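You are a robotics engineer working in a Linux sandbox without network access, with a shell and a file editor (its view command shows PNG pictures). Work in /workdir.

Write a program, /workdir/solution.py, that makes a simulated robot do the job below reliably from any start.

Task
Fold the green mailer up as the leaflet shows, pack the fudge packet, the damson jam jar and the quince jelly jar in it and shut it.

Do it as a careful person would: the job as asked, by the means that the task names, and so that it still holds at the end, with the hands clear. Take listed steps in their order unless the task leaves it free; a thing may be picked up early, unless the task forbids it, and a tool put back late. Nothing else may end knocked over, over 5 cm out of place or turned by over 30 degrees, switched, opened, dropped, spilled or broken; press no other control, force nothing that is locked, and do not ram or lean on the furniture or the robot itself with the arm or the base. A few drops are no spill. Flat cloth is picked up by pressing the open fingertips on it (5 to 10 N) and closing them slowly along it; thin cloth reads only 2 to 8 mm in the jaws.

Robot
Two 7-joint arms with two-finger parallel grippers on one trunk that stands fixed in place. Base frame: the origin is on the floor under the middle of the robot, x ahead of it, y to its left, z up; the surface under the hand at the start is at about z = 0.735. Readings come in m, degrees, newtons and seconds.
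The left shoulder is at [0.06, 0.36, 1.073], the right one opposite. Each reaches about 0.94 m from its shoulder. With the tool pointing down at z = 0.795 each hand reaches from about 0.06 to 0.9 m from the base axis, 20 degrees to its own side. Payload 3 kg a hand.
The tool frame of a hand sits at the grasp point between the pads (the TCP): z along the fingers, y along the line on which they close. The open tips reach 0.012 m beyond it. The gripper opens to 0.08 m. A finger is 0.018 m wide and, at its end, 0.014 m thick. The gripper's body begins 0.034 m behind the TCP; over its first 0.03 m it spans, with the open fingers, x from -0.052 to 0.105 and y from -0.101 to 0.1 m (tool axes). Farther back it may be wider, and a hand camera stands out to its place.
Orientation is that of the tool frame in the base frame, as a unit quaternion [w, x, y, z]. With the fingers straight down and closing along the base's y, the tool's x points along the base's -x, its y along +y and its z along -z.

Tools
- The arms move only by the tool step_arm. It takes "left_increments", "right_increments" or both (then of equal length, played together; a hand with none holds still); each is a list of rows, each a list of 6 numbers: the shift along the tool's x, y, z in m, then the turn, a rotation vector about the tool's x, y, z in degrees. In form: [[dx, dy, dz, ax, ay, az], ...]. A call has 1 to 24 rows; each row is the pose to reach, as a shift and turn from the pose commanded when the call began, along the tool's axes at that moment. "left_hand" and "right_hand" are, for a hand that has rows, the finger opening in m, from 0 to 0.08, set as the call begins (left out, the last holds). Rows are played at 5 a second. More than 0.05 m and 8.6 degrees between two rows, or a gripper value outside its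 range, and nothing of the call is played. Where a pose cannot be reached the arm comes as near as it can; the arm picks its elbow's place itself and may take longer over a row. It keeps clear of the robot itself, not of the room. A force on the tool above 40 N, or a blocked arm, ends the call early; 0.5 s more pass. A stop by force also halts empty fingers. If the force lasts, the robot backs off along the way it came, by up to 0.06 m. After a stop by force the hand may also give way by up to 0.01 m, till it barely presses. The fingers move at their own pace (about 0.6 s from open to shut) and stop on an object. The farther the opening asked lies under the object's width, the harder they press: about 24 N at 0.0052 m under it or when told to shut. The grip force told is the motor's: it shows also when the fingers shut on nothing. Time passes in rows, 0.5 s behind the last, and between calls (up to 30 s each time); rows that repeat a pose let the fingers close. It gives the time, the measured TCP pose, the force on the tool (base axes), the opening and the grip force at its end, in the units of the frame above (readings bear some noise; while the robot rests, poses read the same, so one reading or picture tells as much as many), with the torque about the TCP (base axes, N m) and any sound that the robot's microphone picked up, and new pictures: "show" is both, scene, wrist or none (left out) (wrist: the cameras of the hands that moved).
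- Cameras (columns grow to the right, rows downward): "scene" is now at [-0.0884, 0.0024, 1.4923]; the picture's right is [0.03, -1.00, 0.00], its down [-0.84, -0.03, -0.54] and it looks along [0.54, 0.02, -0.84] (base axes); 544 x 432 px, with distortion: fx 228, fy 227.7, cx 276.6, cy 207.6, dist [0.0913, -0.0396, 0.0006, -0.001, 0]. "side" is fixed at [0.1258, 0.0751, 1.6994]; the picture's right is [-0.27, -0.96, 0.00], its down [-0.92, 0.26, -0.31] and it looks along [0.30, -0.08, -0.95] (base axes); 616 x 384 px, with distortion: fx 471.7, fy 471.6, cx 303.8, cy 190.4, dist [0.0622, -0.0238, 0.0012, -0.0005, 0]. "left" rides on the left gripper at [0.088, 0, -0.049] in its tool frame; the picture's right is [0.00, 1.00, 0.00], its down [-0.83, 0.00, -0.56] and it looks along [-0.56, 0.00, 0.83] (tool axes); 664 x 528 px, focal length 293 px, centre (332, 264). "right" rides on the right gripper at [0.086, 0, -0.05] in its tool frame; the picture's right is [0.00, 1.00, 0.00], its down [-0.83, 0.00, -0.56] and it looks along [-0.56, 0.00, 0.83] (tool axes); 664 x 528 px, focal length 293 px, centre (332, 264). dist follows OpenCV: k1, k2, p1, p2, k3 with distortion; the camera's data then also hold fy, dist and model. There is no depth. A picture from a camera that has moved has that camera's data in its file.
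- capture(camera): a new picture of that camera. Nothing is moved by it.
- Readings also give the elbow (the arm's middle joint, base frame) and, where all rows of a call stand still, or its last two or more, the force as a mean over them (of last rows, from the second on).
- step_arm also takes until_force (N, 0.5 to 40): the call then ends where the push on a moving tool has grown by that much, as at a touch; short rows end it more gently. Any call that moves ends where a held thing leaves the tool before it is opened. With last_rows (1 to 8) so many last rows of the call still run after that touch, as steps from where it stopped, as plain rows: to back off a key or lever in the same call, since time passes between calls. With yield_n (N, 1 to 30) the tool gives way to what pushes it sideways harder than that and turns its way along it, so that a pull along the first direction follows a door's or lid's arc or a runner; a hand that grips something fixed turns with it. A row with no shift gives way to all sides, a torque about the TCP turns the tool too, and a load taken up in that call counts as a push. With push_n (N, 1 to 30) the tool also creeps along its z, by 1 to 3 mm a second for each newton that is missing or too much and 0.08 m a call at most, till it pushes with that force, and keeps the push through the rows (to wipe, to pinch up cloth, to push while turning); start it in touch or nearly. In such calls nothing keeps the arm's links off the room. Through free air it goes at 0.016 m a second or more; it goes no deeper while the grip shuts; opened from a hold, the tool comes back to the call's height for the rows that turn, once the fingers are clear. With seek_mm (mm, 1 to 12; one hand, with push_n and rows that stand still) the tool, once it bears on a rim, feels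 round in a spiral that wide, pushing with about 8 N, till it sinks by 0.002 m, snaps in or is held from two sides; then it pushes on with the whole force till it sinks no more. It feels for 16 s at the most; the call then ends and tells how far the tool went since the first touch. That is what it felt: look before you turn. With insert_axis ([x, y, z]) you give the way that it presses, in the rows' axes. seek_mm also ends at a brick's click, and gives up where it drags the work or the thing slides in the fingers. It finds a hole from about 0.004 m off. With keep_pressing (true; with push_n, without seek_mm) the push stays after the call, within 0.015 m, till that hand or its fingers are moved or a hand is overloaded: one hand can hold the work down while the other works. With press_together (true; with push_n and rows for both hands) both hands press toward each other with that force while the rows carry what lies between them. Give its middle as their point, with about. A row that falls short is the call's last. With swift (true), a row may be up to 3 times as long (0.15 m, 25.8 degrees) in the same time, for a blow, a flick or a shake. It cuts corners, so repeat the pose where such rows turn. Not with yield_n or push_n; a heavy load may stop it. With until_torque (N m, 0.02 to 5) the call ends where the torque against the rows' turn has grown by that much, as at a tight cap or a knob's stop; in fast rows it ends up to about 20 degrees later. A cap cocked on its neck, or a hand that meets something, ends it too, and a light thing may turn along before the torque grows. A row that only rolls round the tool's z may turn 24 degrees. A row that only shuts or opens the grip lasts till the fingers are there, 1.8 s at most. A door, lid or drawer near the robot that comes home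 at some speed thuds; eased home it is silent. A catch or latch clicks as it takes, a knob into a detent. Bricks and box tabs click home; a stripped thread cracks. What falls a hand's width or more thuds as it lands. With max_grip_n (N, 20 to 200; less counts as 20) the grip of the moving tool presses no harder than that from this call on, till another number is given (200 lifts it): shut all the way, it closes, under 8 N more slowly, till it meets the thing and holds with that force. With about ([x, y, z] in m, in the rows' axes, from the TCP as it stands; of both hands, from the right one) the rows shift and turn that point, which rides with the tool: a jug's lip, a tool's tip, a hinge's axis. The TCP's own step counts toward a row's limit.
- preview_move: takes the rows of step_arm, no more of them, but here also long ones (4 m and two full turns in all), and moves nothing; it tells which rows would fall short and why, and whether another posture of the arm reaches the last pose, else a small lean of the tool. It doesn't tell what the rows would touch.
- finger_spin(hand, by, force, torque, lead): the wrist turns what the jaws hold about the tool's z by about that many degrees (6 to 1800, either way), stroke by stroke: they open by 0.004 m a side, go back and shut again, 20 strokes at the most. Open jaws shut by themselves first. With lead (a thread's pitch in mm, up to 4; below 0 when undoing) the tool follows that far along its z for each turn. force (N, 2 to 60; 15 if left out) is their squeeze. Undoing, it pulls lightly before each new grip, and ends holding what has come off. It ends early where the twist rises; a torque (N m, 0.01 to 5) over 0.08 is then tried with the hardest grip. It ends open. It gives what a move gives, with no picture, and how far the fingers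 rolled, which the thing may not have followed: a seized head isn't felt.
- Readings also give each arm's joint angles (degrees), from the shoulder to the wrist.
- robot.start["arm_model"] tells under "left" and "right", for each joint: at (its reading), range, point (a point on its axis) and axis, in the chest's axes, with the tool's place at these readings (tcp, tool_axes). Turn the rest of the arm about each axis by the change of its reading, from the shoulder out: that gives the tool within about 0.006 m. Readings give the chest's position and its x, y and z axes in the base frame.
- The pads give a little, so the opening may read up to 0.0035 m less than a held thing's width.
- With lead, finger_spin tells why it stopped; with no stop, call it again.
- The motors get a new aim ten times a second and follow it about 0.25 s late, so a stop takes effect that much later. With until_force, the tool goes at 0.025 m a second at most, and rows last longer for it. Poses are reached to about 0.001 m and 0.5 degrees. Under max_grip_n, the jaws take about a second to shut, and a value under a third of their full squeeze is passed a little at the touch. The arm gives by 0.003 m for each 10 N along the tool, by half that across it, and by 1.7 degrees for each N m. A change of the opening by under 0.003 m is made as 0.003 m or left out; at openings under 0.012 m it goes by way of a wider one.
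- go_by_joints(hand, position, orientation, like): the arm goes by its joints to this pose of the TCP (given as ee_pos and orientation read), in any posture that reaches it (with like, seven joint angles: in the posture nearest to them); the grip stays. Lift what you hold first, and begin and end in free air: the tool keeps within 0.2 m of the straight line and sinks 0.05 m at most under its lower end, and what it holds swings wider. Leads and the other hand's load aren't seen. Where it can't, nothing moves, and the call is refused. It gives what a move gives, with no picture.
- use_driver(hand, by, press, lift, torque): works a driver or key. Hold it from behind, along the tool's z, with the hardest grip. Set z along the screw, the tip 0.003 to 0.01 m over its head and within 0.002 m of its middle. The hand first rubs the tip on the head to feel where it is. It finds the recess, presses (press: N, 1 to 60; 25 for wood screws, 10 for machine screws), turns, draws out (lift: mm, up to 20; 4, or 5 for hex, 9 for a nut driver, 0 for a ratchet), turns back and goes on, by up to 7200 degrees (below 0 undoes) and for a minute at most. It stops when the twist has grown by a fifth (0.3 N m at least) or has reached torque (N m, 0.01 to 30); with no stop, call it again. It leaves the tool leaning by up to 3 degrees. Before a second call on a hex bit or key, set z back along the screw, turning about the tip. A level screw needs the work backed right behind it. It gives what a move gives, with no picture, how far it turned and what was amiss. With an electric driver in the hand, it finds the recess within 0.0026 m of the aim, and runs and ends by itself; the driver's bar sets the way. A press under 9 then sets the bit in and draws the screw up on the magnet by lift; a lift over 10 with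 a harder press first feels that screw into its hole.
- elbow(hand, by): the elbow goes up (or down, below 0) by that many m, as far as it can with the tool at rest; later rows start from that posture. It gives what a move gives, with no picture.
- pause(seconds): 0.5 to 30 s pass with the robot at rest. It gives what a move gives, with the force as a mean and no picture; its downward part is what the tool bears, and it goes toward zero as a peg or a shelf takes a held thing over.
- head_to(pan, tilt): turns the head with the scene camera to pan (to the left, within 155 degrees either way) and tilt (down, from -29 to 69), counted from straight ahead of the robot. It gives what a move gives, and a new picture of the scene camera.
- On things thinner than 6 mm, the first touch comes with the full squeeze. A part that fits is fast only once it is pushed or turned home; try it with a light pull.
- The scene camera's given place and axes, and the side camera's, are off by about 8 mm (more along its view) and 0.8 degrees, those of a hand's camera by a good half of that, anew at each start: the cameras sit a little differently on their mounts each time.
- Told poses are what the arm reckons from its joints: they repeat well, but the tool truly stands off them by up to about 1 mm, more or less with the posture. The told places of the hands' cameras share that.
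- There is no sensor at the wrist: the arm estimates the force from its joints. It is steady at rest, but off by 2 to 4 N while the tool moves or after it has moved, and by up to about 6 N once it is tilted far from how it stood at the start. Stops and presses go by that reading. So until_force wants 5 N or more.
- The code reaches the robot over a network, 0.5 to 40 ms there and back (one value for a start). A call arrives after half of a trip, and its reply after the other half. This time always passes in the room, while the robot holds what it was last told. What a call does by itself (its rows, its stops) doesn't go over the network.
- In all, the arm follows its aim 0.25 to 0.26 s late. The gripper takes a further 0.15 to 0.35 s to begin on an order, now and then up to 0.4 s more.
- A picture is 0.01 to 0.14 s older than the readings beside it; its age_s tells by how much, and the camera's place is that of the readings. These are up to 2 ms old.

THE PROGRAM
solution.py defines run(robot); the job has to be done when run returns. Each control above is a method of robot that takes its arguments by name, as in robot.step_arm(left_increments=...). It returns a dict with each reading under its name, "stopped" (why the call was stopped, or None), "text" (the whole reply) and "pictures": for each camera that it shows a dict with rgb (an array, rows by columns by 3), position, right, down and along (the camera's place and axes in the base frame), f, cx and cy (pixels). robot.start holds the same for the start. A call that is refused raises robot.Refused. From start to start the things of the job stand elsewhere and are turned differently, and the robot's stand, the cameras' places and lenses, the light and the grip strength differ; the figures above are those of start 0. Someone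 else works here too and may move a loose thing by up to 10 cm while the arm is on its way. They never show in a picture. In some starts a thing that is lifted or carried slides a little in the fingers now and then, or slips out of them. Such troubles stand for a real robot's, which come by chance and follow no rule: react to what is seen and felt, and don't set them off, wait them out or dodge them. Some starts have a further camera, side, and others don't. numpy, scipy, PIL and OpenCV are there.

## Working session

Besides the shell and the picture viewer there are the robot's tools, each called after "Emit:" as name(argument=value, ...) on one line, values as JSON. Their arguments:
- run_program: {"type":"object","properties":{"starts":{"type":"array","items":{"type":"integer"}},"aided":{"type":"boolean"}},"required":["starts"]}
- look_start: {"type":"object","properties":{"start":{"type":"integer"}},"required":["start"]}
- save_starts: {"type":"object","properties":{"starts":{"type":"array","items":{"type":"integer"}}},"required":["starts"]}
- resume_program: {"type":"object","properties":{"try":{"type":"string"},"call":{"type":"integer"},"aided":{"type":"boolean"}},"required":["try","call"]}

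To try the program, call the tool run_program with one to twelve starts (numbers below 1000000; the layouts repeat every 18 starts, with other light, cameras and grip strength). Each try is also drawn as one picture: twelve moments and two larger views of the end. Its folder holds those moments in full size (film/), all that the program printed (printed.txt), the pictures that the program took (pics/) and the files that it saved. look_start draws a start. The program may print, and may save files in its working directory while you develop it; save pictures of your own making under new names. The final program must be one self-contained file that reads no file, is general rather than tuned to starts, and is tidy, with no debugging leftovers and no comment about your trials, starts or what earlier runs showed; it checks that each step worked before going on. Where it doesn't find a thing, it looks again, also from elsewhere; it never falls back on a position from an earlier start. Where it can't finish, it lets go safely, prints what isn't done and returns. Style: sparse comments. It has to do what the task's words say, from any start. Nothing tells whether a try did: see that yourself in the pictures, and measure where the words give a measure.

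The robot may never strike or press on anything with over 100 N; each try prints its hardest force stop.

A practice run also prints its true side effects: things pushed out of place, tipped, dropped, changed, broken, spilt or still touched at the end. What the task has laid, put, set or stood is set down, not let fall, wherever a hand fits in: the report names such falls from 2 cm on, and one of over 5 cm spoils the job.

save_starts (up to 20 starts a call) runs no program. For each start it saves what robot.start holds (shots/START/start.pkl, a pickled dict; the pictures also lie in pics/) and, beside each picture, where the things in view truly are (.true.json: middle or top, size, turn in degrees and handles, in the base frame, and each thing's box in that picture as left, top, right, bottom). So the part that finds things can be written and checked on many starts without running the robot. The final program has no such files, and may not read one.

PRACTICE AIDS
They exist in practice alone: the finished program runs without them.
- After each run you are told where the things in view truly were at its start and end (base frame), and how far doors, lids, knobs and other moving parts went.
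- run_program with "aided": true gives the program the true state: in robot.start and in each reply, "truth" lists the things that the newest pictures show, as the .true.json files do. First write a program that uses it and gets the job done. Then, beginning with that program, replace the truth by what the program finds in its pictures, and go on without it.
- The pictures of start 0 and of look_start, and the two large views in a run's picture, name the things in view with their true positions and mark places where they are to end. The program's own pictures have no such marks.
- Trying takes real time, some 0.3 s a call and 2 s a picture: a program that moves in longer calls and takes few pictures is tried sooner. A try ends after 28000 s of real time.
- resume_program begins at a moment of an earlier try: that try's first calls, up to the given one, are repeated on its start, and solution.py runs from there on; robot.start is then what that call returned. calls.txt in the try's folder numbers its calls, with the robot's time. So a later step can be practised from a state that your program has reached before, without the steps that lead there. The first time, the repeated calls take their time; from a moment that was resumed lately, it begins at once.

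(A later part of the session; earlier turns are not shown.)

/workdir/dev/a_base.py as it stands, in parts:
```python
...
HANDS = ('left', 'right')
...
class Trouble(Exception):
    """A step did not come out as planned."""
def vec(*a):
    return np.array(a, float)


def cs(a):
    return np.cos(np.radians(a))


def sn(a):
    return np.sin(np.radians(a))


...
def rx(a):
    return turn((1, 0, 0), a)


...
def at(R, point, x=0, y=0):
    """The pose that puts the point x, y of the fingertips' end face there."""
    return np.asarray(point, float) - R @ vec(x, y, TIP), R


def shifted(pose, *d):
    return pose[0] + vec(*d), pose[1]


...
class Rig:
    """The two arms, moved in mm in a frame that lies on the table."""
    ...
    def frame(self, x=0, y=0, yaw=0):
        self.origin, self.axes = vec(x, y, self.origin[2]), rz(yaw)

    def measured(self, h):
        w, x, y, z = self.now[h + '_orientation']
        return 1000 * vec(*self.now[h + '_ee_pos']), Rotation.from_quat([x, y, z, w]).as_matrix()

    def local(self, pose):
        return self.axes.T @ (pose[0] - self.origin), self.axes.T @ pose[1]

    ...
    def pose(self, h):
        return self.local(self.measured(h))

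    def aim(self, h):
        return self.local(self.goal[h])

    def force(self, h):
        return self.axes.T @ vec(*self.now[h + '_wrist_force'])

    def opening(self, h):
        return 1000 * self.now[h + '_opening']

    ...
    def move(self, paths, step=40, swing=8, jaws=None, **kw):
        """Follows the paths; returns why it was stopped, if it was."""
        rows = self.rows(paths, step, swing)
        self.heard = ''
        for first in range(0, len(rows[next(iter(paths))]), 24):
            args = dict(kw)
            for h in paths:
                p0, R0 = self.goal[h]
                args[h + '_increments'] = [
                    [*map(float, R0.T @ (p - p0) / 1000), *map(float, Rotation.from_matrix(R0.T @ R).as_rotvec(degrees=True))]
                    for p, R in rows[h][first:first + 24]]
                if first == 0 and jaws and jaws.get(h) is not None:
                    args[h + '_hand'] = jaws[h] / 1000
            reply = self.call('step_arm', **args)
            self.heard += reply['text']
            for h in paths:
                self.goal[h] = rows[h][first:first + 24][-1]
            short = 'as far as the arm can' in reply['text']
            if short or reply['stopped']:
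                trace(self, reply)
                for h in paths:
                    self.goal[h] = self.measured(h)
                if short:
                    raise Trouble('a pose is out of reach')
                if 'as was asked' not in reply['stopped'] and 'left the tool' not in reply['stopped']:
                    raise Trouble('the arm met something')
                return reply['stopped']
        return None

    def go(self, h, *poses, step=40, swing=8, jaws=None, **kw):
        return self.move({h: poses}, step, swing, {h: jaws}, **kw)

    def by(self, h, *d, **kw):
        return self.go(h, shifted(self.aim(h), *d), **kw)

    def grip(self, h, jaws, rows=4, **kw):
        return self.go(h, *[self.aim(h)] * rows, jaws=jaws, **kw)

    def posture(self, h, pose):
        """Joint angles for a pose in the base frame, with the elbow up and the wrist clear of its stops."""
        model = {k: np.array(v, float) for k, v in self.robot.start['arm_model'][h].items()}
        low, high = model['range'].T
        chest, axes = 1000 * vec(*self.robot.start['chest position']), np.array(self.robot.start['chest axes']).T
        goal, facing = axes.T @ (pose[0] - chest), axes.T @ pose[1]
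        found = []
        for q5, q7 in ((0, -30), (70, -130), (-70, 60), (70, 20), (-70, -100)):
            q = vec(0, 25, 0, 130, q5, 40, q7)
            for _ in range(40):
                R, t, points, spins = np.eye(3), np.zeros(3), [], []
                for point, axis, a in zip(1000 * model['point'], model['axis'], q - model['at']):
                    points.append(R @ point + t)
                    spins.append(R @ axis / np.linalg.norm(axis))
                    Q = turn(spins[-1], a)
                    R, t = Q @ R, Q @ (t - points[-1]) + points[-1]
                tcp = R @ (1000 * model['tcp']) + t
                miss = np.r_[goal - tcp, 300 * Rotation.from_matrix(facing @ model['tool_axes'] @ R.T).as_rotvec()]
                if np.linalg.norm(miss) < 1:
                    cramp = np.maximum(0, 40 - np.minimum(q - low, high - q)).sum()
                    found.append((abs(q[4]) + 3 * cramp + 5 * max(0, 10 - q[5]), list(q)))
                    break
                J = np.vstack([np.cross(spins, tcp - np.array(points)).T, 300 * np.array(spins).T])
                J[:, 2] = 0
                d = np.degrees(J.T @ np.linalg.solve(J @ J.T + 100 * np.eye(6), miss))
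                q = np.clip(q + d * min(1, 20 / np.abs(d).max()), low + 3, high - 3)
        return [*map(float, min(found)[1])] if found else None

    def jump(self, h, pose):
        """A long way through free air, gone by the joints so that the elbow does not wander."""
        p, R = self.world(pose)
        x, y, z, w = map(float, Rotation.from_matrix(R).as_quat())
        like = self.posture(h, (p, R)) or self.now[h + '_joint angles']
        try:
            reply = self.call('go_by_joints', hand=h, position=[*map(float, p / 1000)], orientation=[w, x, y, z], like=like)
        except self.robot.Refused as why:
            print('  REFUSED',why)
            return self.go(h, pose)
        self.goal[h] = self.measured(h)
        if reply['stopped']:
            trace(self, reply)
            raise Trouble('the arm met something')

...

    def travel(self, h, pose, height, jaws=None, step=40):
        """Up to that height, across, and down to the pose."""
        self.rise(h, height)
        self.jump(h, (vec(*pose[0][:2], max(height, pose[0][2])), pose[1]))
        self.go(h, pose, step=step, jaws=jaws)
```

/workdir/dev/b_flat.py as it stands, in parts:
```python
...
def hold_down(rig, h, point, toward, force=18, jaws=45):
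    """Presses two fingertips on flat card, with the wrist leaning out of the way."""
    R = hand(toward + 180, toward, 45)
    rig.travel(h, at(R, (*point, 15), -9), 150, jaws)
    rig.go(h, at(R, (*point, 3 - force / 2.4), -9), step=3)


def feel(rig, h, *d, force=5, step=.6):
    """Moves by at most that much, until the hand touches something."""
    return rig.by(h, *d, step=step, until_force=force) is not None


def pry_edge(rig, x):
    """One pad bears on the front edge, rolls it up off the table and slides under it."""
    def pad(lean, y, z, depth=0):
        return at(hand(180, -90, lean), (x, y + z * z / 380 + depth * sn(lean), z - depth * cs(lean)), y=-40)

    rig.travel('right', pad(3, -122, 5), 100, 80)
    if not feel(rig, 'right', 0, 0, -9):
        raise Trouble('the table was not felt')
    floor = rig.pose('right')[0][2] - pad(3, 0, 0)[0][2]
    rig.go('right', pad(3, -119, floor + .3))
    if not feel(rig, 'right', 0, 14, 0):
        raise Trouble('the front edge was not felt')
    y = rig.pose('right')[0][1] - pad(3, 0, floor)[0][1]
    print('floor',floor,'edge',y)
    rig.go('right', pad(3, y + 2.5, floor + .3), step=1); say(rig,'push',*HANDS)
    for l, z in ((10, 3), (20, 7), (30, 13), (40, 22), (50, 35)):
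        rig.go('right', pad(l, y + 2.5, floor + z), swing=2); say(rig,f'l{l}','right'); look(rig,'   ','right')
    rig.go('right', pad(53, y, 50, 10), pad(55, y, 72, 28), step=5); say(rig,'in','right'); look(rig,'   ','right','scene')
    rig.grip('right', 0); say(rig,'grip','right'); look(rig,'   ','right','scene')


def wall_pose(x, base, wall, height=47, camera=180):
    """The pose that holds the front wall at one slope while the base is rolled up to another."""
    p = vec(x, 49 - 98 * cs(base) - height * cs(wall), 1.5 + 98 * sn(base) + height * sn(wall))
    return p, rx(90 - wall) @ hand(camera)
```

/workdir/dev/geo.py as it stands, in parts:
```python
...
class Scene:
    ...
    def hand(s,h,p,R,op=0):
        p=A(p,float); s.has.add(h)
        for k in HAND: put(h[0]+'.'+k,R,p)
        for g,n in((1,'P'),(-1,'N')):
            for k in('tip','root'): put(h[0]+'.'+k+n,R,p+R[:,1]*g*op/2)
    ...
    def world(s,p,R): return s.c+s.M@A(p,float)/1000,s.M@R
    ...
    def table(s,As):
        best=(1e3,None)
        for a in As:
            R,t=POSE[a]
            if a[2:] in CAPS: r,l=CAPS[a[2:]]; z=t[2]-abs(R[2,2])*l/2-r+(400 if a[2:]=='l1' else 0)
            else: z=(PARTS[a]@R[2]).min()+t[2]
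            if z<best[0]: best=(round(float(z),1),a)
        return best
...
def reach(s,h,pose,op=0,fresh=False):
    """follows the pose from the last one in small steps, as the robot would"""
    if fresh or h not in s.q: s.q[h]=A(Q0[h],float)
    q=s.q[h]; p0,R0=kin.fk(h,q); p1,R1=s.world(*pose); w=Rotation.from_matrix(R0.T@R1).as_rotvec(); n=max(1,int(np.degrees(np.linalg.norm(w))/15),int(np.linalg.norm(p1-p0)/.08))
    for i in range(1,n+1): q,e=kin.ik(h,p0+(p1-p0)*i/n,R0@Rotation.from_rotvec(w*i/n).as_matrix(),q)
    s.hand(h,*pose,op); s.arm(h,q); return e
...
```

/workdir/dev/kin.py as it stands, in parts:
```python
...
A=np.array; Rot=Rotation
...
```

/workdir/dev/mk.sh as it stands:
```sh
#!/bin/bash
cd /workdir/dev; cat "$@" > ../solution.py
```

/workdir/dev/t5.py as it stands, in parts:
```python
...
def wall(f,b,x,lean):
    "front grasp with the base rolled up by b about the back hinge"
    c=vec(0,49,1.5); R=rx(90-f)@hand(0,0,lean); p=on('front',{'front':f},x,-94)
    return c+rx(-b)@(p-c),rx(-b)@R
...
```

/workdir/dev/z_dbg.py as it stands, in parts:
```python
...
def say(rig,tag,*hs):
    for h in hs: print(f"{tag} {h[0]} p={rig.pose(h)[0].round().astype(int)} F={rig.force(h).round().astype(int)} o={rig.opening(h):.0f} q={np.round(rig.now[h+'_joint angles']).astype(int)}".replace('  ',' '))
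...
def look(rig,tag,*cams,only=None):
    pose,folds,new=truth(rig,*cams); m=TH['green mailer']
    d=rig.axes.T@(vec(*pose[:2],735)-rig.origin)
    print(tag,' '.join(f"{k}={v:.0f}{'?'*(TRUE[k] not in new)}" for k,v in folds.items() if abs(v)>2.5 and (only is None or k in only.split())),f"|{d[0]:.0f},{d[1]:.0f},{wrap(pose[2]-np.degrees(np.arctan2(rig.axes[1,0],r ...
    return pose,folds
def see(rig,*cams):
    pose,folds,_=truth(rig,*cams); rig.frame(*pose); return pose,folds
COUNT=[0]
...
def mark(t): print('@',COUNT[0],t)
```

Emit:
resume_program(try="042_start4", call=34, aided=true)

```text
start 4: the program crashed; ended at 82 s after 17 calls; force stops 0; side effects: treat fudge broken; picture: runs/051_start4/film.png
truly, at the start (base frame, m): green mailer middle [0.458, 0.042, 0.736], turned 40.0 degrees; fudge packet middle [0.344, -0.242, 0.744], turned 117.0 degrees; green mailer inside top [0.455, 0.046, 0.738], turned 40.0 degrees; damson jam jar middle [0.414, 0.286, 0.755], turned -87.0 degrees; quince jelly jar middle [0.563, 0.285, 0.755], turned -8.0 degrees; green mailer left front ear middle [0.424, -0.088, 0.736], turned to -0.0 degrees (shut 90.0, open 0.0); green mailer left outer wall middle [0.363, -0.036, 0.736], turned to -0.0 degrees (shut 90.0, open 0.0); green mailer left wall top middle [0.336, -0.058, 0.736], turned to -0.0 degrees (shut 90.0, open 0.0); green mailer left inner wall middle [0.31, -0.079, 0.736], turned to -0.0 degrees (shut 90.0, open 0.0); green mailer front wall middle [0.509, -0.019, 0.736], turned to 0.0 degrees (shut 90.0, open 0.0); green mailer right inner wall middle [0.605, 0.164, 0.736], turned to -0.0 degrees (shut 90.0, open 0.0); green mailer left back ear middle [0.324, 0.034, 0.736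], turned to 0.0 degrees (shut 90.0, open 0.0); green mailer right wall top middle [0.579, 0.143, 0.736], turned to -0.0 degrees (shut 90.0, open 0.0); green mailer right lid wing middle [0.435, 0.23, 0.736], turned to 0.0 degrees (shut 90.0, open 0.0); green mailer right back ear middle [0.491, 0.173, 0.736], turned to 0.0 degrees (shut 90.0, open 0.0); green mailer back wall middle [0.406, 0.105, 0.736], turned to -0.0 degrees (shut 90.0, open 0.0)
truly, at the end (base frame, m): green mailer middle [0.483, -0.049, 0.737], turned 2.0 degrees; fudge packet middle [0.42, -0.44, 0.744], turned -180.0 degrees; green mailer inside top [0.483, -0.045, 0.738], turned 2.0 degrees; damson jam jar middle [0.381, 0.47, 0.755], turned -87.0 degrees; quince jelly jar middle [0.5, 0.47, 0.755], turned -8.0 degrees; green mailer lid middle [0.478, 0.111, 0.736], turned to 0.0 degrees (shut 90.0, open 0.0); green mailer tuck flap middle [0.476, 0.186, 0.737], turned to 0.0 degrees (shut 90.0, open 0.0); green mailer front wall middle [0.485, -0.129, 0.737], turned to -0.0 degrees (shut 90.0, open 0.0); green mailer right lid wing middle [0.581, 0.113, 0.737], turned to 0.1 degrees (shut 90.0, open 0.0); green mailer left front ear middle [0.377, -0.131, 0.737], turned to 0.0 degrees (shut 90.0, open 0.0); green mailer back wall middle [0.481, 0.032, 0.737], turned to 0.0 degrees (shut 90.0, open 0.0); green mailer left outer wall middle [0.36, -0.052, 0.737], turned to 0.0 degrees (shut 90.0, open 0.0); green mailer right back ear middle [0.589, 0.034, 0.737], turned to 0.1 degrees (shut 90.0, open 0.0); green mailer left lid wing middle [0.376, 0.107, 0.737], turned to 0.1 degrees (shut 90.0, open 0.0); green mailer left wall top middle [0.326, -0.053, 0.737], turned to -0.0 degrees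 (shut 90.0, open 0.0); green mailer right front ear middle [0.594, -0.124, 0.737], turned to 0.0 degrees (shut 90.0, open 0.0)
truly, parts that move: green mailer left front ear turns from 90 (shut) to 0 (open) degrees: -0 at the start, -0 to -0 on the way, 0 at the end; green mailer left outer wall turns from 90 (shut) to 0 (open) degrees: -0 at the start, -0 to -0 on the way, 0 at the end; green mailer left wall top turns from 90 (shut) to 0 (open) degrees: -0 at the start, -0 to -0 on the way, -0 at the end; green mailer left inner wall turns from 90 (shut) to 0 (open) degrees: -0 at the start, -0 to -0 on the way, -0 at the end; green mailer front wall turns from 90 (shut) to 0 (open) degrees: 0 at the start, 0 to 0 on the way, -0 at the end; green mailer right inner wall turns from 90 (shut) to 0 (open) degrees: -0 at the start, -0 to -0 on the way, 0 at the end; green mailer left back ear turns from 90 (shut) to 0 (open) degrees: 0 at the start, 0 to 0.1 on the way, 0.1 at the end; green mailer right wall top turns from 90 (shut) to 0 (open) degrees: -0 at the start, -0 to -0 on the way, 0 at the end
hold l p=[ 30 187 18] F=[-4 1 19] o=44 q=[ 17 32  3 131 93 40 24]
@ 38 held
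floor 0.7234184728010096 edge -106.1573947884358
push l p=[ 30 187 18] F=[ 0 -1 1] o=44 q=[ 16 32  3 131 93 40 24]
push r p=[-40 -65 15] F=[2 0 1] o=80 q=[ 29 26  3 144 10  8 20]
l10 r p=[-40 -66 23] F=[2 0 0] o=80 q=[ 12 26 18 146 16  5 10]
     |-0,9,-0.6 
l20 r p=[-40 -70 33] F=[-1 0 2] o=80 q=[-14 30 39 148 20  1 -1]
     |-0,9,-0.6 
l30 r p=[-40 -74 44] F=[-1 1 1] o=80 q=[-34 38 54 150 18 -1 -9]
     |-0,9,-0.6 
  MSG the right forearm leant on something, up to 33 N | stopped in row 5 (right hand): the arm was blocked (forearm on something outside); the commanded pose is now the measured one
  l p=[ 30 187 18] F=[ 0 -1 1] o=44 q=[ 16 32  3 131 93 40 24]
  r p=[-40 -67 56] F=[0 1 2] o=80 q=[-45 46 60 151 16  0 -13]
Traceback (most recent call last):
  File "solution.py", line 362, in run
    pry_edge(rig,-40); mark('pried')
    ~~~~~~~~^^^^^^^^^
  File "solution.py", line 349, in pry_edge
    rig.go('right', pad(l, y + 2.5, floor + z), swing=2); say(rig,f'l{l}','right'); look(rig,'   ','right')
    ~~~~~~^^^^^^^^^^^^^^^^^^^^^^^^^^^^^^^^^^^^^^^^^^^^^^
  File "solution.py", line 181, in go
    return self.move({h: poses}, step, swing, {h: jaws}, **kw)
           ~~~~~~~~~^^^^^^^^^^^^^^^^^^^^^^^^^^^^^^^^^^^^^^^^^^
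  File "solution.py", line 176, in move
    raise Trouble('the arm met something')
<run_path>.Trouble: the arm met something
```

```bash
cd /workdir/dev; cat kin.py; cat > t7.py <<'E'
from geo import *
exec(open('b_flat.py').read())
def pad(lean,y,z,depth=0,x=-40): return at(hand(180,-90,lean),(x,y+z*z/380+depth*sn(lean),z-depth*cs(lean)),y=-40)
s=Scene(.483,-.057,2.3); s.q['right']=A([29,26,3,144,10,8,20.])
z0,l0=0,3
for l,z in((3,0),(10,3),(20,7),(30,13),(40,22)):
    for t in np.linspace(0,1,6)[1:]: reach(s,'right',pad(l0+(l-l0)*t,-104,z0+(z-z0)*t))
    l0,z0=l,z; print(l,s.q['right'].round())
E
python3 t7.py
```

```text
import numpy as np,pickle
from a_base import *
A=np.array; Rot=Rotation
ST=pickle.load(open('/workdir/shots/0/start.pkl','rb'))
LO=A([-164,-99,-164,6,-164,-33,-209.]);HI=A([164,99,164,174,164,179,119.])
def rot(ax,a):
    K=A([[0,-ax[2],ax[1]],[ax[2],0,-ax[0]],[-ax[1],ax[0],0]]); return np.eye(3)+np.sin(a)*K+(1-np.cos(a))*K@K
MOD={h:{k:A(v,float) for k,v in ST['arm_model'][h].items()} for h in('left','right')}
def fk(h,q,full=False):
    m=MOD[h]; R=np.eye(3); t=A([0,0,1.073]); P=[];X=[]
    for i in range(7):
        ax=m['axis'][i]/np.linalg.norm(m['axis'][i]); p=R@m['point'][i]+t; a=R@ax; P.append(p);X.append(a)
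        Q=rot(a,np.radians(q[i]-m['at'][i])); R=Q@R; t=Q@(t-p)+p
    p=R@m['tcp']+t; T=R@m['tool_axes'].T
    return (p,T,A(P),A(X)) if full else (p,T)
def ik(h,p,R,q0,it=60,q3=None):
    q=A(q0,float)
    for _ in range(it):
        c,T,P,X=fk(h,q,True)
        e=np.r_[p-c,.3*Rot.from_matrix(R@T.T).as_rotvec()]
        J=np.vstack([np.cross(X,c-P).T,.3*X.T])
        if q3 is not None: J[:,2]=0; q[2]=q3
        if np.linalg.norm(e)<2e-4: break
        d=np.degrees(J.T@np.linalg.solve(J@J.T+1e-4*np.eye(6),e)); d*=min(1,15/np.abs(d).max())
        q=np.clip(q+d,LO,HI)
    return q,np.linalg.norm(e)
if __name__=='__main__':
    for h,q in(('right',[36,25,8,147,-24,8,62]),('right',[-10,-80,127,150,93,34,-138]),('left',[24,46,15,101,7,53,-144])):
        p,T,P,X=fk(h,q,True); print(p.round(3),T.round(2).tolist(),P.round(3).tolist())
3 [ 29.  26.   3. 144.  10.   8.  20.]
10 [ 12.  26.  18. 146.  16.   5.  10.]
20 [-13.  30.  39. 148.  20.   1.  -1.]
30 [-34.  38.  53. 150.  18.  -0.  -9.]
40 [-48.  47.  61. 151.  16.   1. -15.]
```

```bash
cd /workdir/dev; cat > t7.py <<'E'
from geo import *
import types
exec(open('b_flat.py').read())
rig=Rig(types.SimpleNamespace(start=kin.ST))
def pad(lean,y,z,depth=0,x=-40): return at(hand(180,-90,lean),(x,y+z*z/380+depth*sn(lean),z-depth*cs(lean)),y=-40)
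for cx,cy,yaw,x in((400,120,0,-40),(400,120,0,40),(400,180,0,40),(400,120,15,40),(400,120,30,40),(480,120,0,40),(560,120,0,40)):
  s=Scene(cx/1000,cy/1000,yaw); rig.frame(cx,cy,yaw)
  path=[pad(3,-110,100,x=x)]+[pad(l,-110,z,d,x) for l,z,d in((3,0,0),(20,7,0),(40,22,0),(55,72,28))]+[wall_pose(x,b,w) for b,w in((90,85),(118,100),(60,68),(0,103))]
  s.q['right']=A(rig.posture('right',rig.world(path[0]))); out=[]
  for a,b in zip(path,path[1:]):
    w=Rotation.from_matrix(a[1].T@b[1]).as_rotvec()
    for t in np.linspace(0,1,11)[1:]: e=reach(s,'right',(a[0]+(b[0]-a[0])*t,a[1]@Rotation.from_rotvec(w*t).as_matrix()))
    out.append(s.q['right'].round().astype(int)[[0,2,4,5]].tolist())
  print(cx,cy,yaw,x,out)
E
python3 t7.py
```

```text
400 120 0 -40 [[53, 1, 5, 13], [21, 29, 11, -6], [-11, 50, -5, -22], [-22, 57, -16, -27], [46, 14, -5, 34], [55, 10, -12, 59], [22, 34, 15, 7], [54, 3, -13, 40]]
400 120 0 40 [[46, 1, 5, 19], [19, 26, 15, 3], [-16, 54, 9, -10], [-28, 63, 1, -14], [44, 10, -3, 38], [54, 6, -10, 63], [23, 27, 16, 14], [51, 0, -12, 44]]
400 180 0 40 [[50, 1, 4, 24], [29, 21, 14, 6], [-5, 50, 10, -10], [-17, 62, 1, -15], [51, 6, -1, 44], [59, 2, -7, 73], [33, 20, 14, 17], [56, -2, -8, 50]]
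400 120 15 40 [[46, 1, 6, 22], [21, 23, 20, 13], [-11, 51, 28, 9], [-23, 63, 30, 10], [44, 11, -3, 40], [56, 6, -12, 60], [22, 27, 18, 22], [52, -1, -15, 42]]
400 120 30 40 [[46, 1, 6, 26], [25, 19, 20, 24], [3, 37, 34, 29], [-6, 46, 43, 36], [45, 11, -2, 41], [59, 5, -14, 56], [25, 25, 18, 31], [55, -3, -16, 40]]
480 120 0 40 [[41, 0, 4, 26], [20, 21, 16, 12], [-13, 51, 21, 1], [-26, 64, 18, -2], [42, 7, -1, 44], [52, 2, -8, 71], [23, 22, 15, 21], [48, -2, -10, 49]]
560 120 0 40 [[37, 0, 4, 34], [20, 16, 15, 21], [-6, 42, 26, 13], [-19, 57, 30, 11], [40, 5, 0, 53], [51, -7, 0, 82], [30, 10, 22, 31], [49, -10, -2, 56]]
```

```bash
cd /workdir/dev; python3 - <<'E'
s=open('a_base.py').read()
s=s.replace("""                for h in paths:
                    self.goal[h] = self.measured(h)
                if short:
                    raise Trouble('a pose is out of reach')
                if 'as was asked' not in reply['stopped'] and 'left the tool' not in reply['stopped']:
                    raise Trouble('the arm met something')
                return reply['stopped']
""","""                wanted, self.goal = self.goal, {h: self.measured(h) for h in HANDS}
                if short:
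                    raise Trouble('a pose is out of reach')
                if 'as was asked' not in reply['stopped'] and 'left the tool' not in reply['stopped']:
                    raise Trouble('the arm met something')
                # A stop also relaxes the idle hand, which has to bear down again.
                for h in set(HANDS) - set(paths):
                    if np.linalg.norm(wanted[h][0] - self.goal[h][0]) > 1.5:
                        self.go(h, self.local(wanted[h]), step=3)
                return reply['stopped']
""")
s=s.replace("def posture(self, h, pose):","def posture(self, h, pose, swivel=0):").replace("q = vec(0, 25, 0, 130, q5, 40, q7)","q = vec(0, 25, swivel, 130, q5, 40, q7)")
s=s.replace("def jump(self, h, pose):","def jump(self, h, pose, swivel=0):").replace("self.posture(h, (p, R)) or","self.posture(h, (p, R), swivel) or")
s=s.replace("def travel(self, h, pose, height, jaws=None, step=40):","def travel(self, h, pose, height, jaws=None, swivel=0):").replace("pose[0][2])), pose[1]))\n        self.go(h, pose, step=step, jaws=jaws)","pose[0][2])), pose[1]), swivel)\n        self.go(h, pose, jaws=jaws)")
open('a_base.py','w').write(s)
s=open('t7.py').read()
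s=s.replace("rig.world(path[0])))","rig.world(path[0]),-35))").replace("((400,120,0,-40),(400,120,0,40),(400,180,0,40),(400,120,15,40),(400,120,30,40),(480,120,0,40),(560,120,0,40))","((400,120,0,40),(400,120,15,40),(480,120,0,40),(600,120,0,40),(483,-57,2,40),(400,40,0,40),(600,40,0,40))")
open('t7.py','w').write(s)
E
python3 t7.py
```

```text
400 120 0 40 [[75, -25, 43, 26], [57, -7, 70, 17], [43, 1, 102, 28], [39, 2, 111, 41], [74, -22, 22, 41], [76, -24, 14, 64], [58, -7, 49, 21], [78, -27, 14, 44]]
400 120 15 40 [[75, -26, 43, 29], [59, -13, 63, 27], [46, -5, 83, 38], [40, -3, 92, 50], [77, -24, 24, 43], [82, -27, 14, 60], [61, -11, 48, 31], [81, -30, 15, 42]]
480 120 0 40 [[70, -28, 42, 33], [55, -14, 63, 25], [41, -3, 89, 32], [36, 0, 101, 43], [70, -26, 26, 48], [70, -28, 18, 72], [57, -13, 48, 30], [73, -30, 18, 50]]
600 120 0 40 [[59, -31, 41, 46], [50, -20, 56, 39], [37, -9, 76, 40], [31, -3, 87, 47], [59, -29, 32, 63], [48, -7, 0, 90], [31, -1, 24, 122], [39, -5, -5, 106]]
483 -57 2 40 [[54, -23, 44, 23], [37, -10, 64, 25], [24, -6, 80, 41], [19, -4, 86, 54], [55, -19, 19, 36], [64, -23, 6, 50], [37, -6, 48, 29], [61, -28, 8, 33]]
400 40 0 40 [[68, -21, 45, 19], [46, -2, 75, 16], [34, 2, 99, 31], [30, 2, 105, 45], [66, -17, 17, 34], [72, -20, 6, 54], [46, 0, 51, 19], [71, -24, 7, 36]]
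600 40 0 40 [[56, -29, 42, 41], [45, -19, 57, 37], [31, -9, 75, 43], [25, -4, 85, 52], [58, -28, 30, 54], [57, -30, 21, 76], [47, -18, 48, 41], [61, -33, 21, 54]]
```

```bash
cd /workdir/dev; sed -i "s/rig.travel('right', pad(3, -122, 5), 100, 80)/rig.travel('right', pad(3, -122, 5), 100, 80, -35)/" b_flat.py
cat > m4.py <<'E'
def run(robot):
    rig=Rig(robot); COUNT[0]=34
    see(rig)
    hold_down(rig,'left',(5,192),90,15,70); say(rig,'hold','left'); mark('held')
    pry_edge(rig,40); mark('pried')
    for b,w in((50,50),(70,68),(90,85)):
        rig.go('right',wall_pose(40,b,w,52),step=10,swing=4); say(rig,f'b{b}',*HANDS); look(rig,'   ','right','scene')
    mark('up')
E
./mk.sh a_base.py z_dbg.py b_flat.py m4.py
```

```text
(no output)
```

Emit:
resume_program(try="042_start4", call=34, aided=true)

```text
start 4: the program ran to its end; ended at 93 s after 37 calls; force stops 0; side effects: treat fudge broken; treat box lid is still touched; picture: runs/052_start4/film.png
truly, at the start (base frame, m): green mailer middle [0.458, 0.042, 0.736], turned 40.0 degrees; fudge packet middle [0.344, -0.242, 0.744], turned 117.0 degrees; green mailer inside top [0.455, 0.046, 0.738], turned 40.0 degrees; damson jam jar middle [0.414, 0.286, 0.755], turned -87.0 degrees; quince jelly jar middle [0.563, 0.285, 0.755], turned -8.0 degrees; green mailer left front ear middle [0.424, -0.088, 0.736], turned to -0.0 degrees (shut 90.0, open 0.0); green mailer left outer wall middle [0.363, -0.036, 0.736], turned to -0.0 degrees (shut 90.0, open 0.0); green mailer left wall top middle [0.336, -0.058, 0.736], turned to -0.0 degrees (shut 90.0, open 0.0); green mailer left inner wall middle [0.31, -0.079, 0.736], turned to -0.0 degrees (shut 90.0, open 0.0); green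 mailer front wall middle [0.509, -0.019, 0.736], turned to 0.0 degrees (shut 90.0, open 0.0); green mailer right inner wall middle [0.605, 0.164, 0.736], turned to -0.0 degrees (shut 90.0, open 0.0); green mailer left back ear middle [0.324, 0.034, 0.736], turned to 0.0 degrees (shut 90.0, open 0.0); green mailer right wall top middle [0.579, 0.143, 0.736], turned to -0.0 degrees (shut 90.0, open 0.0); green mailer right lid wing middle [0.435, 0.23, 0.736], turned to 0.0 degrees (shut 90.0, open 0.0); green mailer right back ear middle [0.491, 0.173, 0.736], turned to 0.0 degrees (shut 90.0, open 0.0); green mailer back wall middle [0.406, 0.105, 0.736], turned to -0.0 degrees (shut 90.0, open 0.0)
truly, at the end (base frame, m): green mailer middle [0.483, -0.056, 0.737], turned 2.0 degrees; fudge packet middle [0.42, -0.44, 0.744], turned -180.0 degrees; green mailer inside top [0.483, -0.052, 0.738], turned 2.0 degrees; damson jam jar middle [0.381, 0.47, 0.755], turned -87.0 degrees; quince jelly jar middle [0.5, 0.47, 0.755], turned -8.0 degrees; green mailer lid middle [0.477, 0.103, 0.736], turned to 0.1 degrees (shut 90.0, open 0.0); green mailer tuck flap middle [0.474, 0.178, 0.736], turned to 0.1 degrees (shut 90.0, open 0.0); green mailer right lid wing middle [0.579, 0.107, 0.737], turned to 0.1 degrees (shut 90.0, open 0.0); green mailer back wall middle [0.48, 0.024, 0.737], turned to -0.2 degrees (shut 90.0, open 0.0); green mailer left lid wing middle [0.374, 0.098, 0.737], turned to 0.1 degrees (shut 90.0, open 0.0); green mailer right back ear middle [0.589, 0.027, 0.737], turned to 0.1 degrees (shut 90.0, open 0.0); green mailer left back ear middle [0.371, 0.018, 0.737], turned to 0.1 degrees (shut 90.0, open 0.0); green mailer right outer wall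 middle [0.606, -0.051, 0.737], turned to 0.0 degrees (shut 90.0, open 0.0); green mailer right wall top middle [0.641, -0.05, 0.737], turned to -0.0 degrees (shut 90.0, open 0.0); green mailer front wall middle [0.487, -0.137, 0.737], turned to 0.3 degrees (shut 90.0, open 0.0); green mailer right front ear middle [0.595, -0.131, 0.737], turned to 0.0 degrees (shut 90.0, open 0.0)
truly, parts that move: green mailer left front ear turns from 90 (shut) to 0 (open) degrees: -0 at the start, -0 to -0 on the way, 0 at the end; green mailer left outer wall turns from 90 (shut) to 0 (open) degrees: -0 at the start, -0 to -0 on the way, 0 at the end; green mailer left wall top turns from 90 (shut) to 0 (open) degrees: -0 at the start, -0 to -0 on the way, -0 at the end; green mailer left inner wall turns from 90 (shut) to 0 (open) degrees: -0 at the start, -0 to -0 on the way, -0 at the end; green mailer front wall turns from 90 (shut) to 0 (open) degrees: 0 at the start, 0 to 0.3 on the way, 0.3 at the end; green mailer right inner wall turns from 90 (shut) to 0 (open) degrees: -0 at the start, -0 to -0 on the way, -0 at the end; green mailer left back ear turns from 90 (shut) to 0 (open) degrees: 0 at the start, 0 to 0.1 on the way, 0.1 at the end; green mailer right wall top turns from 90 (shut) to 0 (open) degrees: -0 at the start, -0 to -0 on the way, -0 at the end
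hold l p=[ 5 194 18] F=[-3 1 19] o=70 q=[ 17 30  2 135 96 41 21]
@ 38 held
floor 1.023418472800964 edge -111.81217024375337
push l p=[ 6 195 18] F=[-4 1 22] o=70 q=[ 17 30  2 135 96 41 21]
push r p=[ 40 -72 16] F=[ 0 -5 3] o=80 q=[ 52 35 -21 128 41 22 -7]
l10 r p=[ 40 -74 23] F=[ 2 -4 0] o=80 q=[ 44 32 -14 130 50 21 -17]
     |0,1,0.1 t1
l20 r p=[ 40 -77 34] F=[ 2 -4 0] o=80 q=[ 33 29 -6 130 62 24 -33]
     |0,1,0.1 t2
l30 r p=[ 40 -82 45] F=[ 1 -4 0] o=80 q=[ 25 28 -2 130 72 30 -46]
     |0,1,0.1 t4
l40 r p=[ 40 -86 58] F=[-1 3 1] o=80 q=[ 19 26 -1 131 78 39 -55]
     |0,1,0.1 
l50 r p=[ 39 -89 74] F=[-1 2 1] o=80 q=[ 14 26  0 131 82 50 -60]
     |0,1,0.1 
in r p=[ 40 -62 96] F=[0 0 2] o=80 q=[ 14 25  2 131 84 53 -59]
     |0,1,0.1 
grip r p=[ 39 -62 96] F=[1 1 1] o=0 q=[ 13 25  2 131 84 53 -60]
     |0,1,0.1 
@ 62 pried
b50 l p=[ 6 195 18] F=[-4 1 22] o=70 q=[ 17 30  2 135 96 41 21]
b50 r p=[ 39 -48 116] F=[1 2 2] o=0 q=[ 21 19  1 132 73 39 -44]
     |0,1,0.1 
b70 l p=[ 6 195 18] F=[-4 1 22] o=70 q=[ 17 30  2 135 96 41 21]
b70 r p=[ 39 -5 142] F=[0 0 0] o=0 q=[ 34 16 -3 131 45 28 -10]
     |0,1,0.1 
b90 l p=[ 6 195 18] F=[-4 1 22] o=70 q=[ 17 30  2 135 96 41 21]
b90 r p=[ 39 45 151] F=[ 1 -1 3] o=0 q=[ 49 20 -12 123 14 36 23]
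     |0,1,0.1 
@ 71 up
```

```bash
cd /workdir/dev; cat > m4.py <<'E'
def run(robot):
    rig=Rig(robot); COUNT[0]=34
    see(rig); x=40
    hold_down(rig,'left',(20,80),90,17,60); say(rig,'hold','left'); mark('held')
    def pad(lean,y,z): return at(hand(180,-90,lean),(x,y,z),y=-40)
    rig.travel('right', pad(3, -122, 5), 100, 80)
    feel(rig, 'right', 0, 0, -9)
    floor = rig.pose('right')[0][2] - pad(3, 0, 0)[0][2]
    rig.go('right', pad(3, -119, floor + .1))
    feel(rig, 'right', 0, 14, 0)
    y = rig.pose('right')[0][1] - pad(3, 0, floor)[0][1]
    print('floor',round(floor,1),'edge',round(y,1)); mark('edge')
    def arc(a):
        r=161-np.interp(a,(0,30),(3,5.5)); return pad(3,y+161-r*cs(a),floor+.1+r*sn(a))
    rig.go('right',arc(0),step=1); say(rig,'push',*HANDS)
    for a in range(0,36,6):
        rig.go('right',*[arc(b) for b in np.arange(a+1,a+6.1,1)]); print(a+6,rig.force('right').round(),(rig.aim('right')[0]-rig.pose('right')[0]).round(1),end=' '); look(rig,'','right')
    rig.by('right',0,-20,-10,step=4); look(rig,'rel','right','scene'); mark('rel')
E
./mk.sh a_base.py z_dbg.py b_flat.py m4.py
```

```text
(no output)
```

Emit:
resume_program(try="042_start4", call=34, aided=true)

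```text
start 4: the program ran to its end; ended at 88 s after 27 calls; force stops 0; side effects: treat fudge broken; treat box back is still touched; picture: runs/053_start4/film.png
truly, at the start (base frame, m): green mailer middle [0.458, 0.042, 0.736], turned 40.0 degrees; fudge packet middle [0.344, -0.242, 0.744], turned 117.0 degrees; green mailer inside top [0.455, 0.046, 0.738], turned 40.0 degrees; damson jam jar middle [0.414, 0.286, 0.755], turned -87.0 degrees; quince jelly jar middle [0.563, 0.285, 0.755], turned -8.0 degrees; green mailer left front ear middle [0.424, -0.088, 0.736], turned to -0.0 degrees (shut 90.0, open 0.0); green mailer left outer wall middle [0.363, -0.036, 0.736], turned to -0.0 degrees (shut 90.0, open 0.0); green mailer left wall top middle [0.336, -0.058, 0.736], turned to -0.0 degrees (shut 90.0, open 0.0); green mailer left inner wall middle [0.31, -0.079, 0.736], turned to -0.0 degrees (shut 90.0, open 0.0); green mailer front wall middle [0.509, -0.019, 0.736], turned to 0.0 degrees (shut 90.0, open 0.0); green mailer right inner wall middle [0.605, 0.164, 0.736], turned to -0.0 degrees (shut 90.0, open 0.0); green mailer left back ear middle [0.324, 0.034, 0.736], turned to 0.0 degrees (shut 90.0, open 0.0); green mailer right wall top middle [0.579, 0.143, 0.736], turned to -0.0 degrees (shut 90.0, open 0.0); green mailer right lid wing middle [0.435, 0.23, 0.736], turned to 0.0 degrees (shut 90.0, open 0.0); green mailer right back ear middle [0.491, 0.173, 0.736], turned to 0.0 degrees (shut 90.0, open 0.0); green mailer back wall middle [0.406, 0.105, 0.736], turned to -0.0 degrees (shut 90.0, open 0.0)
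truly, at the end (base frame, m): green mailer middle [0.484, -0.057, 0.741], turned 2.0 degrees; fudge packet middle [0.42, -0.44, 0.744], turned -180.0 degrees; green mailer inside top [0.484, -0.053, 0.742], turned 2.0 degrees; damson jam jar middle [0.381, 0.47, 0.755], turned -87.0 degrees; quince jelly jar middle [0.5, 0.47, 0.755], turned -8.0 degrees; green mailer back wall middle [0.48, 0.023, 0.736], turned to 5.5 degrees (shut 90.0, open 0.0); green mailer lid middle [0.477, 0.102, 0.737], turned to 0.2 degrees (shut 90.0, open 0.0); green mailer right back ear middle [0.589, 0.026, 0.737], turned to 0.1 degrees (shut 90.0, open 0.0); green mailer front wall middle [0.487, -0.137, 0.749], turned to -0.2 degrees (shut 90.0, open 0.0); green mailer right front ear middle [0.596, -0.131, 0.749], turned to 0.0 degrees (shut 90.0, open 0.0); green mailer right lid wing middle [0.579, 0.106, 0.737], turned to 0.1 degrees (shut 90.0, open 0.0); green mailer left back ear middle [0.372, 0.017, 0.737], turned to 0.2 degrees (shut 90.0, open 0.0); green mailer right outer wall middle [0.606, -0.052, 0.742], turned to 1.1 degrees (shut 90.0, open 0.0); green mailer left lid wing middle [0.375, 0.097, 0.737], turned to 0.1 degrees (shut 90.0, open 0.0); green mailer tuck flap middle [0.474, 0.177, 0.737], turned to 0.0 degrees (shut 90.0, open 0.0); green mailer right wall top middle [0.641, -0.05, 0.742], turned to -0.0 degrees (shut 90.0, open 0.0)
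truly, parts that move: green mailer left front ear turns from 90 (shut) to 0 (open) degrees: -0 at the start, -0 to -0 on the way, 0 at the end; green mailer left outer wall turns from 90 (shut) to 0 (open) degrees: -0 at the start, -0 to -0 on the way, 0 at the end; green mailer left wall top turns from 90 (shut) to 0 (open) degrees: -0 at the start, -0 to -0 on the way, -0 at the end; green mailer left inner wall turns from 90 (shut) to 0 (open) degrees: -0 at the start, -0 to -0 on the way, -0 at the end; green mailer front wall turns from 90 (shut) to 0 (open) degrees: 0 at the start, -0.2 to 10.9 on the way, -0.2 at the end; green mailer right inner wall turns from 90 (shut) to 0 (open) degrees: -0 at the start, -0 to -0 on the way, -0 at the end; green mailer left back ear turns from 90 (shut) to 0 (open) degrees: 0 at the start, 0 to 0.2 on the way, 0.2 at the end; green mailer right wall top turns from 90 (shut) to 0 (open) degrees: -0 at the start, -0 to -0 on the way, -0 at the end
hold l p=[20 83 18] F=[-3 2 20] o=60 q=[ 30 35  2 124 102 36 29]
@ 38 held
floor 1.1 edge -111.8
@ 45 edge
push l p=[20 83 18] F=[-4 4 20] o=60 q=[ 29 35  2 124 101 36 29]
push r p=[ 40 -72 15] F=[ 3 -6 1] o=80 q=[ 24 32  2 131  6 16 18]
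6 [ 0. -7.  0.] [-0.5  3.1  0.8]  back=5 |0,1,0.1 t5
12 [ 1. -9. -0.] [-0.6  3.6  0.8]  front=5 back=10 |0,2,0.1 t10
18 [ 1. -8.  0.] [-0.5  3.9  0.5]  front=8 back=14 |0,3,-0.0 t14
24 [-1. -9.  2.] [-0.4  4.3  0.1]  front=10 back=20 |0,6,-0.0 t20
30 [-3. -9.  5.] [-0.7  4.4 -0.5]  front=11 back=25 |0,9,-0.2 t25
36 [ 3. -8.  5.] [-0.5  4.  -1. ]  front=11 back=31 outR=3 |0,13,-0.3 t31
rel back=6 |1,0,0.1 t5
@ 61 rel
```

```bash
cd /workdir/dev; python3 - <<'E'
s=open('b_flat.py').read()
s=s[:s.index("def pry_edge")]
s+='''def pad(lean, y, z):
    """The pose that puts the lower edge of the outer open finger's pad there."""
    return at(hand(180, -90, lean), (40, y, z), y=-40)


def lift_edge(rig):
    """A pad bears on the front edge and carries it up until the back crease keeps it off the table."""
    rig.travel('right', pad(3, -122, 5), 100, 80)
    if not feel(rig, 'right', 0, 0, -9):
        raise Trouble('the table was not felt')
    floor = rig.pose('right')[0][2] - pad(3, 0, 0)[0][2]
    rig.go('right', pad(3, -119, floor + .1))
    if not feel(rig, 'right', 0, 14, 0):
        raise Trouble('the front edge was not felt')
    crease = rig.pose('right')[0][1] - pad(3, 0, 0)[0][1] + 161

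    def arc(a):
        r = 161 - np.interp(a, (0, 30), (3, 5))
        return pad(3, crease - r * cs(a), floor + .1 + r * sn(a))

    rig.go('right', arc(0), step=1)
    rig.go('right', *map(arc, np.r_[1:8, 8:49:2]), shifted(arc(48), 0, -30, 6), step=8)
    return crease - 49


def wall_pose(base, wall, height=47, x=40, camera=180):
    """The pose that holds the front wall at one slope while the base is rolled up to another."""
    p = vec(x, 49 - 98 * cs(base) - height * cs(wall), 1.5 + 98 * sn(base) + height * sn(wall))
    return p, rx(90 - wall) @ hand(camera)


def scoop_wall(rig):
    """The same finger goes under the raised edge, carries it up, and the jaws shut on the wall."""
    def under(a, lean):
        return pad(lean, 49 - 161 * cs(a) + 27 * sn(lean), 161 * sn(a) - 27 * cs(lean))

    rig.travel('right', pad(40, -150, 14), 80, swivel=0)
    rig.go('right', pad(40, -102, 14), *[under(a, 42) for a in (14, 20, 26, 33)], step=8)
    look(rig,'under','right'); say(rig,'under','right')
    rig.grip('right', 0)
'''
open('b_flat.py','w').write(s)
E
cat > m4.py <<'E'
def run(robot):
    rig=Rig(robot); COUNT[0]=34
    see(rig)
    hold_down(rig,'left',(20,80),90,17,60); mark('held')
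    print(lift_edge(rig)); look(rig,'set','right','scene'); mark('lifted')
    scoop_wall(rig); print(rig.opening('right')); say(rig,'grip','right'); look(rig,'grip','right'); mark('grasped')
    rig.by('left',0,0,20,step=10); hold_down(rig,'left',(5,195),90,15,70); mark('hold2')
    for b,w in((60,58),(90,85)):
        rig.go('right',wall_pose(b,w,50),step=10,swing=4); say(rig,f'b{b}','right'); look(rig,'   ','right','scene')
    mark('up')
    print(feel(rig,'right',0,0,-12,force=8)); say(rig,'felt',*HANDS); look(rig,'   ','right','scene'); mark('felt')
E
./mk.sh a_base.py z_dbg.py b_flat.py m4.py
```

```text
(no output)
```

Emit:
resume_program(try="042_start4", call=34, aided=true)

```text
start 4: the program ran to its end; ended at 104 s after 36 calls; force stops 0; side effects: treat fudge broken; treat box lid is still touched; picture: runs/054_start4/film.png
truly, at the start (base frame, m): green mailer middle [0.458, 0.042, 0.736], turned 40.0 degrees; fudge packet middle [0.344, -0.242, 0.744], turned 117.0 degrees; green mailer inside top [0.455, 0.046, 0.738], turned 40.0 degrees; damson jam jar middle [0.414, 0.286, 0.755], turned -87.0 degrees; quince jelly jar middle [0.563, 0.285, 0.755], turned -8.0 degrees; green mailer left front ear middle [0.424, -0.088, 0.736], turned to -0.0 degrees (shut 90.0, open 0.0); green mailer left outer wall middle [0.363, -0.036, 0.736], turned to -0.0 degrees (shut 90.0, open 0.0); green mailer left wall top middle [0.336, -0.058, 0.736], turned to -0.0 degrees (shut 90.0, open 0.0); green mailer left inner wall middle [0.31, -0.079, 0.736], turned to -0.0 degrees (shut 90.0, open 0.0); green mailer front wall middle [0.509, -0.019, 0.736], turned to 0.0 degrees (shut 90.0, open 0.0); green mailer right inner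 wall middle [0.605, 0.164, 0.736], turned to -0.0 degrees (shut 90.0, open 0.0); green mailer left back ear middle [0.324, 0.034, 0.736], turned to 0.0 degrees (shut 90.0, open 0.0); green mailer right wall top middle [0.579, 0.143, 0.736], turned to -0.0 degrees (shut 90.0, open 0.0); green mailer right lid wing middle [0.435, 0.23, 0.736], turned to 0.0 degrees (shut 90.0, open 0.0); green mailer right back ear middle [0.491, 0.173, 0.736], turned to 0.0 degrees (shut 90.0, open 0.0); green mailer back wall middle [0.406, 0.105, 0.736], turned to -0.0 degrees (shut 90.0, open 0.0)
truly, at the end (base frame, m): green mailer middle [0.483, -0.057, 0.737], turned 2.0 degrees; fudge packet middle [0.42, -0.44, 0.744], turned -180.0 degrees; green mailer inside top [0.483, -0.053, 0.738], turned 2.0 degrees; damson jam jar middle [0.381, 0.47, 0.755], turned -87.0 degrees; quince jelly jar middle [0.5, 0.47, 0.755], turned -8.0 degrees; green mailer tuck flap middle [0.474, 0.177, 0.736], turned to 0.1 degrees (shut 90.0, open 0.0); green mailer lid middle [0.477, 0.102, 0.736], turned to -0.0 degrees (shut 90.0, open 0.0); green mailer right lid wing middle [0.579, 0.106, 0.737], turned to 0.1 degrees (shut 90.0, open 0.0); green mailer left lid wing middle [0.374, 0.097, 0.737], turned to 0.1 degrees (shut 90.0, open 0.0); green mailer back wall middle [0.48, 0.023, 0.736], turned to -0.0 degrees (shut 90.0, open 0.0); green mailer right back ear middle [0.589, 0.026, 0.737], turned to 0.1 degrees (shut 90.0, open 0.0); green mailer right outer wall middle [0.606, -0.052, 0.737], turned to 0.0 degrees (shut 90.0, open 0.0); green mailer left back ear middle [0.371, 0.017, 0.737], turned to 0.1 degrees (shut 90.0, open 0.0); green mailer right wall top middle [0.641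, -0.051, 0.737], turned to -0.0 degrees (shut 90.0, open 0.0); green mailer front wall middle [0.487, -0.137, 0.737], turned to 0.0 degrees (shut 90.0, open 0.0); green mailer right front ear middle [0.595, -0.132, 0.737], turned to 0.0 degrees (shut 90.0, open 0.0)
truly, parts that move: green mailer left front ear turns from 90 (shut) to 0 (open) degrees: -0 at the start, -0 to -0 on the way, 0 at the end; green mailer left outer wall turns from 90 (shut) to 0 (open) degrees: -0 at the start, -0 to -0 on the way, 0 at the end; green mailer left wall top turns from 90 (shut) to 0 (open) degrees: -0 at the start, -0 to -0 on the way, -0 at the end; green mailer left inner wall turns from 90 (shut) to 0 (open) degrees: -0 at the start, -0 to -0 on the way, -0 at the end; green mailer front wall turns from 90 (shut) to 0 (open) degrees: 0 at the start, 0 to 0 on the way, 0 at the end; green mailer right inner wall turns from 90 (shut) to 0 (open) degrees: -0 at the start, -0 to -0 on the way, -0 at the end; green mailer left back ear turns from 90 (shut) to 0 (open) degrees: 0 at the start, 0 to 0.1 on the way, 0.1 at the end; green mailer right wall top turns from 90 (shut) to 0 (open) degrees: -0 at the start, -0 to -0 on the way, -0 at the end
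@ 38 held
-6.208157526129156
set  |0,0,0.1 
@ 50 lifted
under  |0,0,0.0 
under r p=[ 39 -47 104] F=[0 2 2] o=80 q=[ 16 21  7 132 75 38 -46]
0.0
grip r p=[ 40 -47 104] F=[1 1 2] o=0 q=[ 16 21  7 132 75 38 -47]
grip  |0,0,0.0 
@ 56 grasped
@ 61 hold2
b60 r p=[ 40 -27 129] F=[ 0 -1 2] o=0 q=[ 22 17  5 132 61 31 -29]
     |0,-0,0.1 
b90 r p=[ 40 44 148] F=[0 0 2] o=0 q=[ 46 20 -9 123 12 35 25]
     |0,-0,0.1 
@ 67 up
False
felt l p=[ 5 198 18] F=[-5 0 19] o=69 q=[ 17 30  2 135 95 41 21]
felt r p=[ 39 44 137] F=[2 1 4] o=0 q=[ 45 21 -9 123 13 34 24]
     |0,-0,0.1 
@ 70 felt
```

```bash
cd /workdir/dev; python3 - <<'E'
s=open('b_flat.py').read()
a=s.index("def feel("); b=s.index("def pad(")
s=s[:a]+s[b:]
a=s.index("    rig.travel('right', pad(3, -122, 5)"); b=s.index("    crease = rig")
s=s[:a]+"""    rig.travel('right', pad(3, -124, 7), 100, 80)
    floor = rig.probe('right', (0, 0, -2.5), 5)[2] - pad(3, 0, 0)[0][2]
    rig.go('right', pad(3, -121, floor + .1))
"""+s[b:].replace("rig.pose('right')[0][1] - pad(3, 0, 0)[0][1] + 161","rig.probe('right', (0, 2.5, 0), 7)[1] - pad(3, 0, 0)[0][1] + 160.3")
open('b_flat.py','w').write(s)
s=open('a_base.py').read()
s=s.replace("    def posture(self",'''    def probe(self, h, step, most, force=4):
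        """Goes on in steps until the hand bears on something; the first step has to be free."""
        way = vec(*step) / np.linalg.norm(step)
        self.by(h, *step)
        free = self.force(h)
        for _ in range(most):
            self.by(h, *step)
            print('   probe',round((free - self.force(h)) @ way,1),end='')
            if (free - self.force(h)) @ way > force:
                return self.pose(h)[0]
        raise Trouble('nothing was felt where it should be')

    def posture(self''')
open('a_base.py','w').write(s)
s=open('m4.py').read()
s=s.replace("print(feel(rig,'right',0,0,-12,force=8))","print(rig.probe('right',(0,0,-2.5),6,7))").replace("look(rig,'set','right','scene');","assert look(rig,'set','right','scene')[1]['back']>5;")
open('m4.py','w').write(s)
E
./mk.sh a_base.py z_dbg.py b_flat.py m4.py
```

```text
(no output)
```

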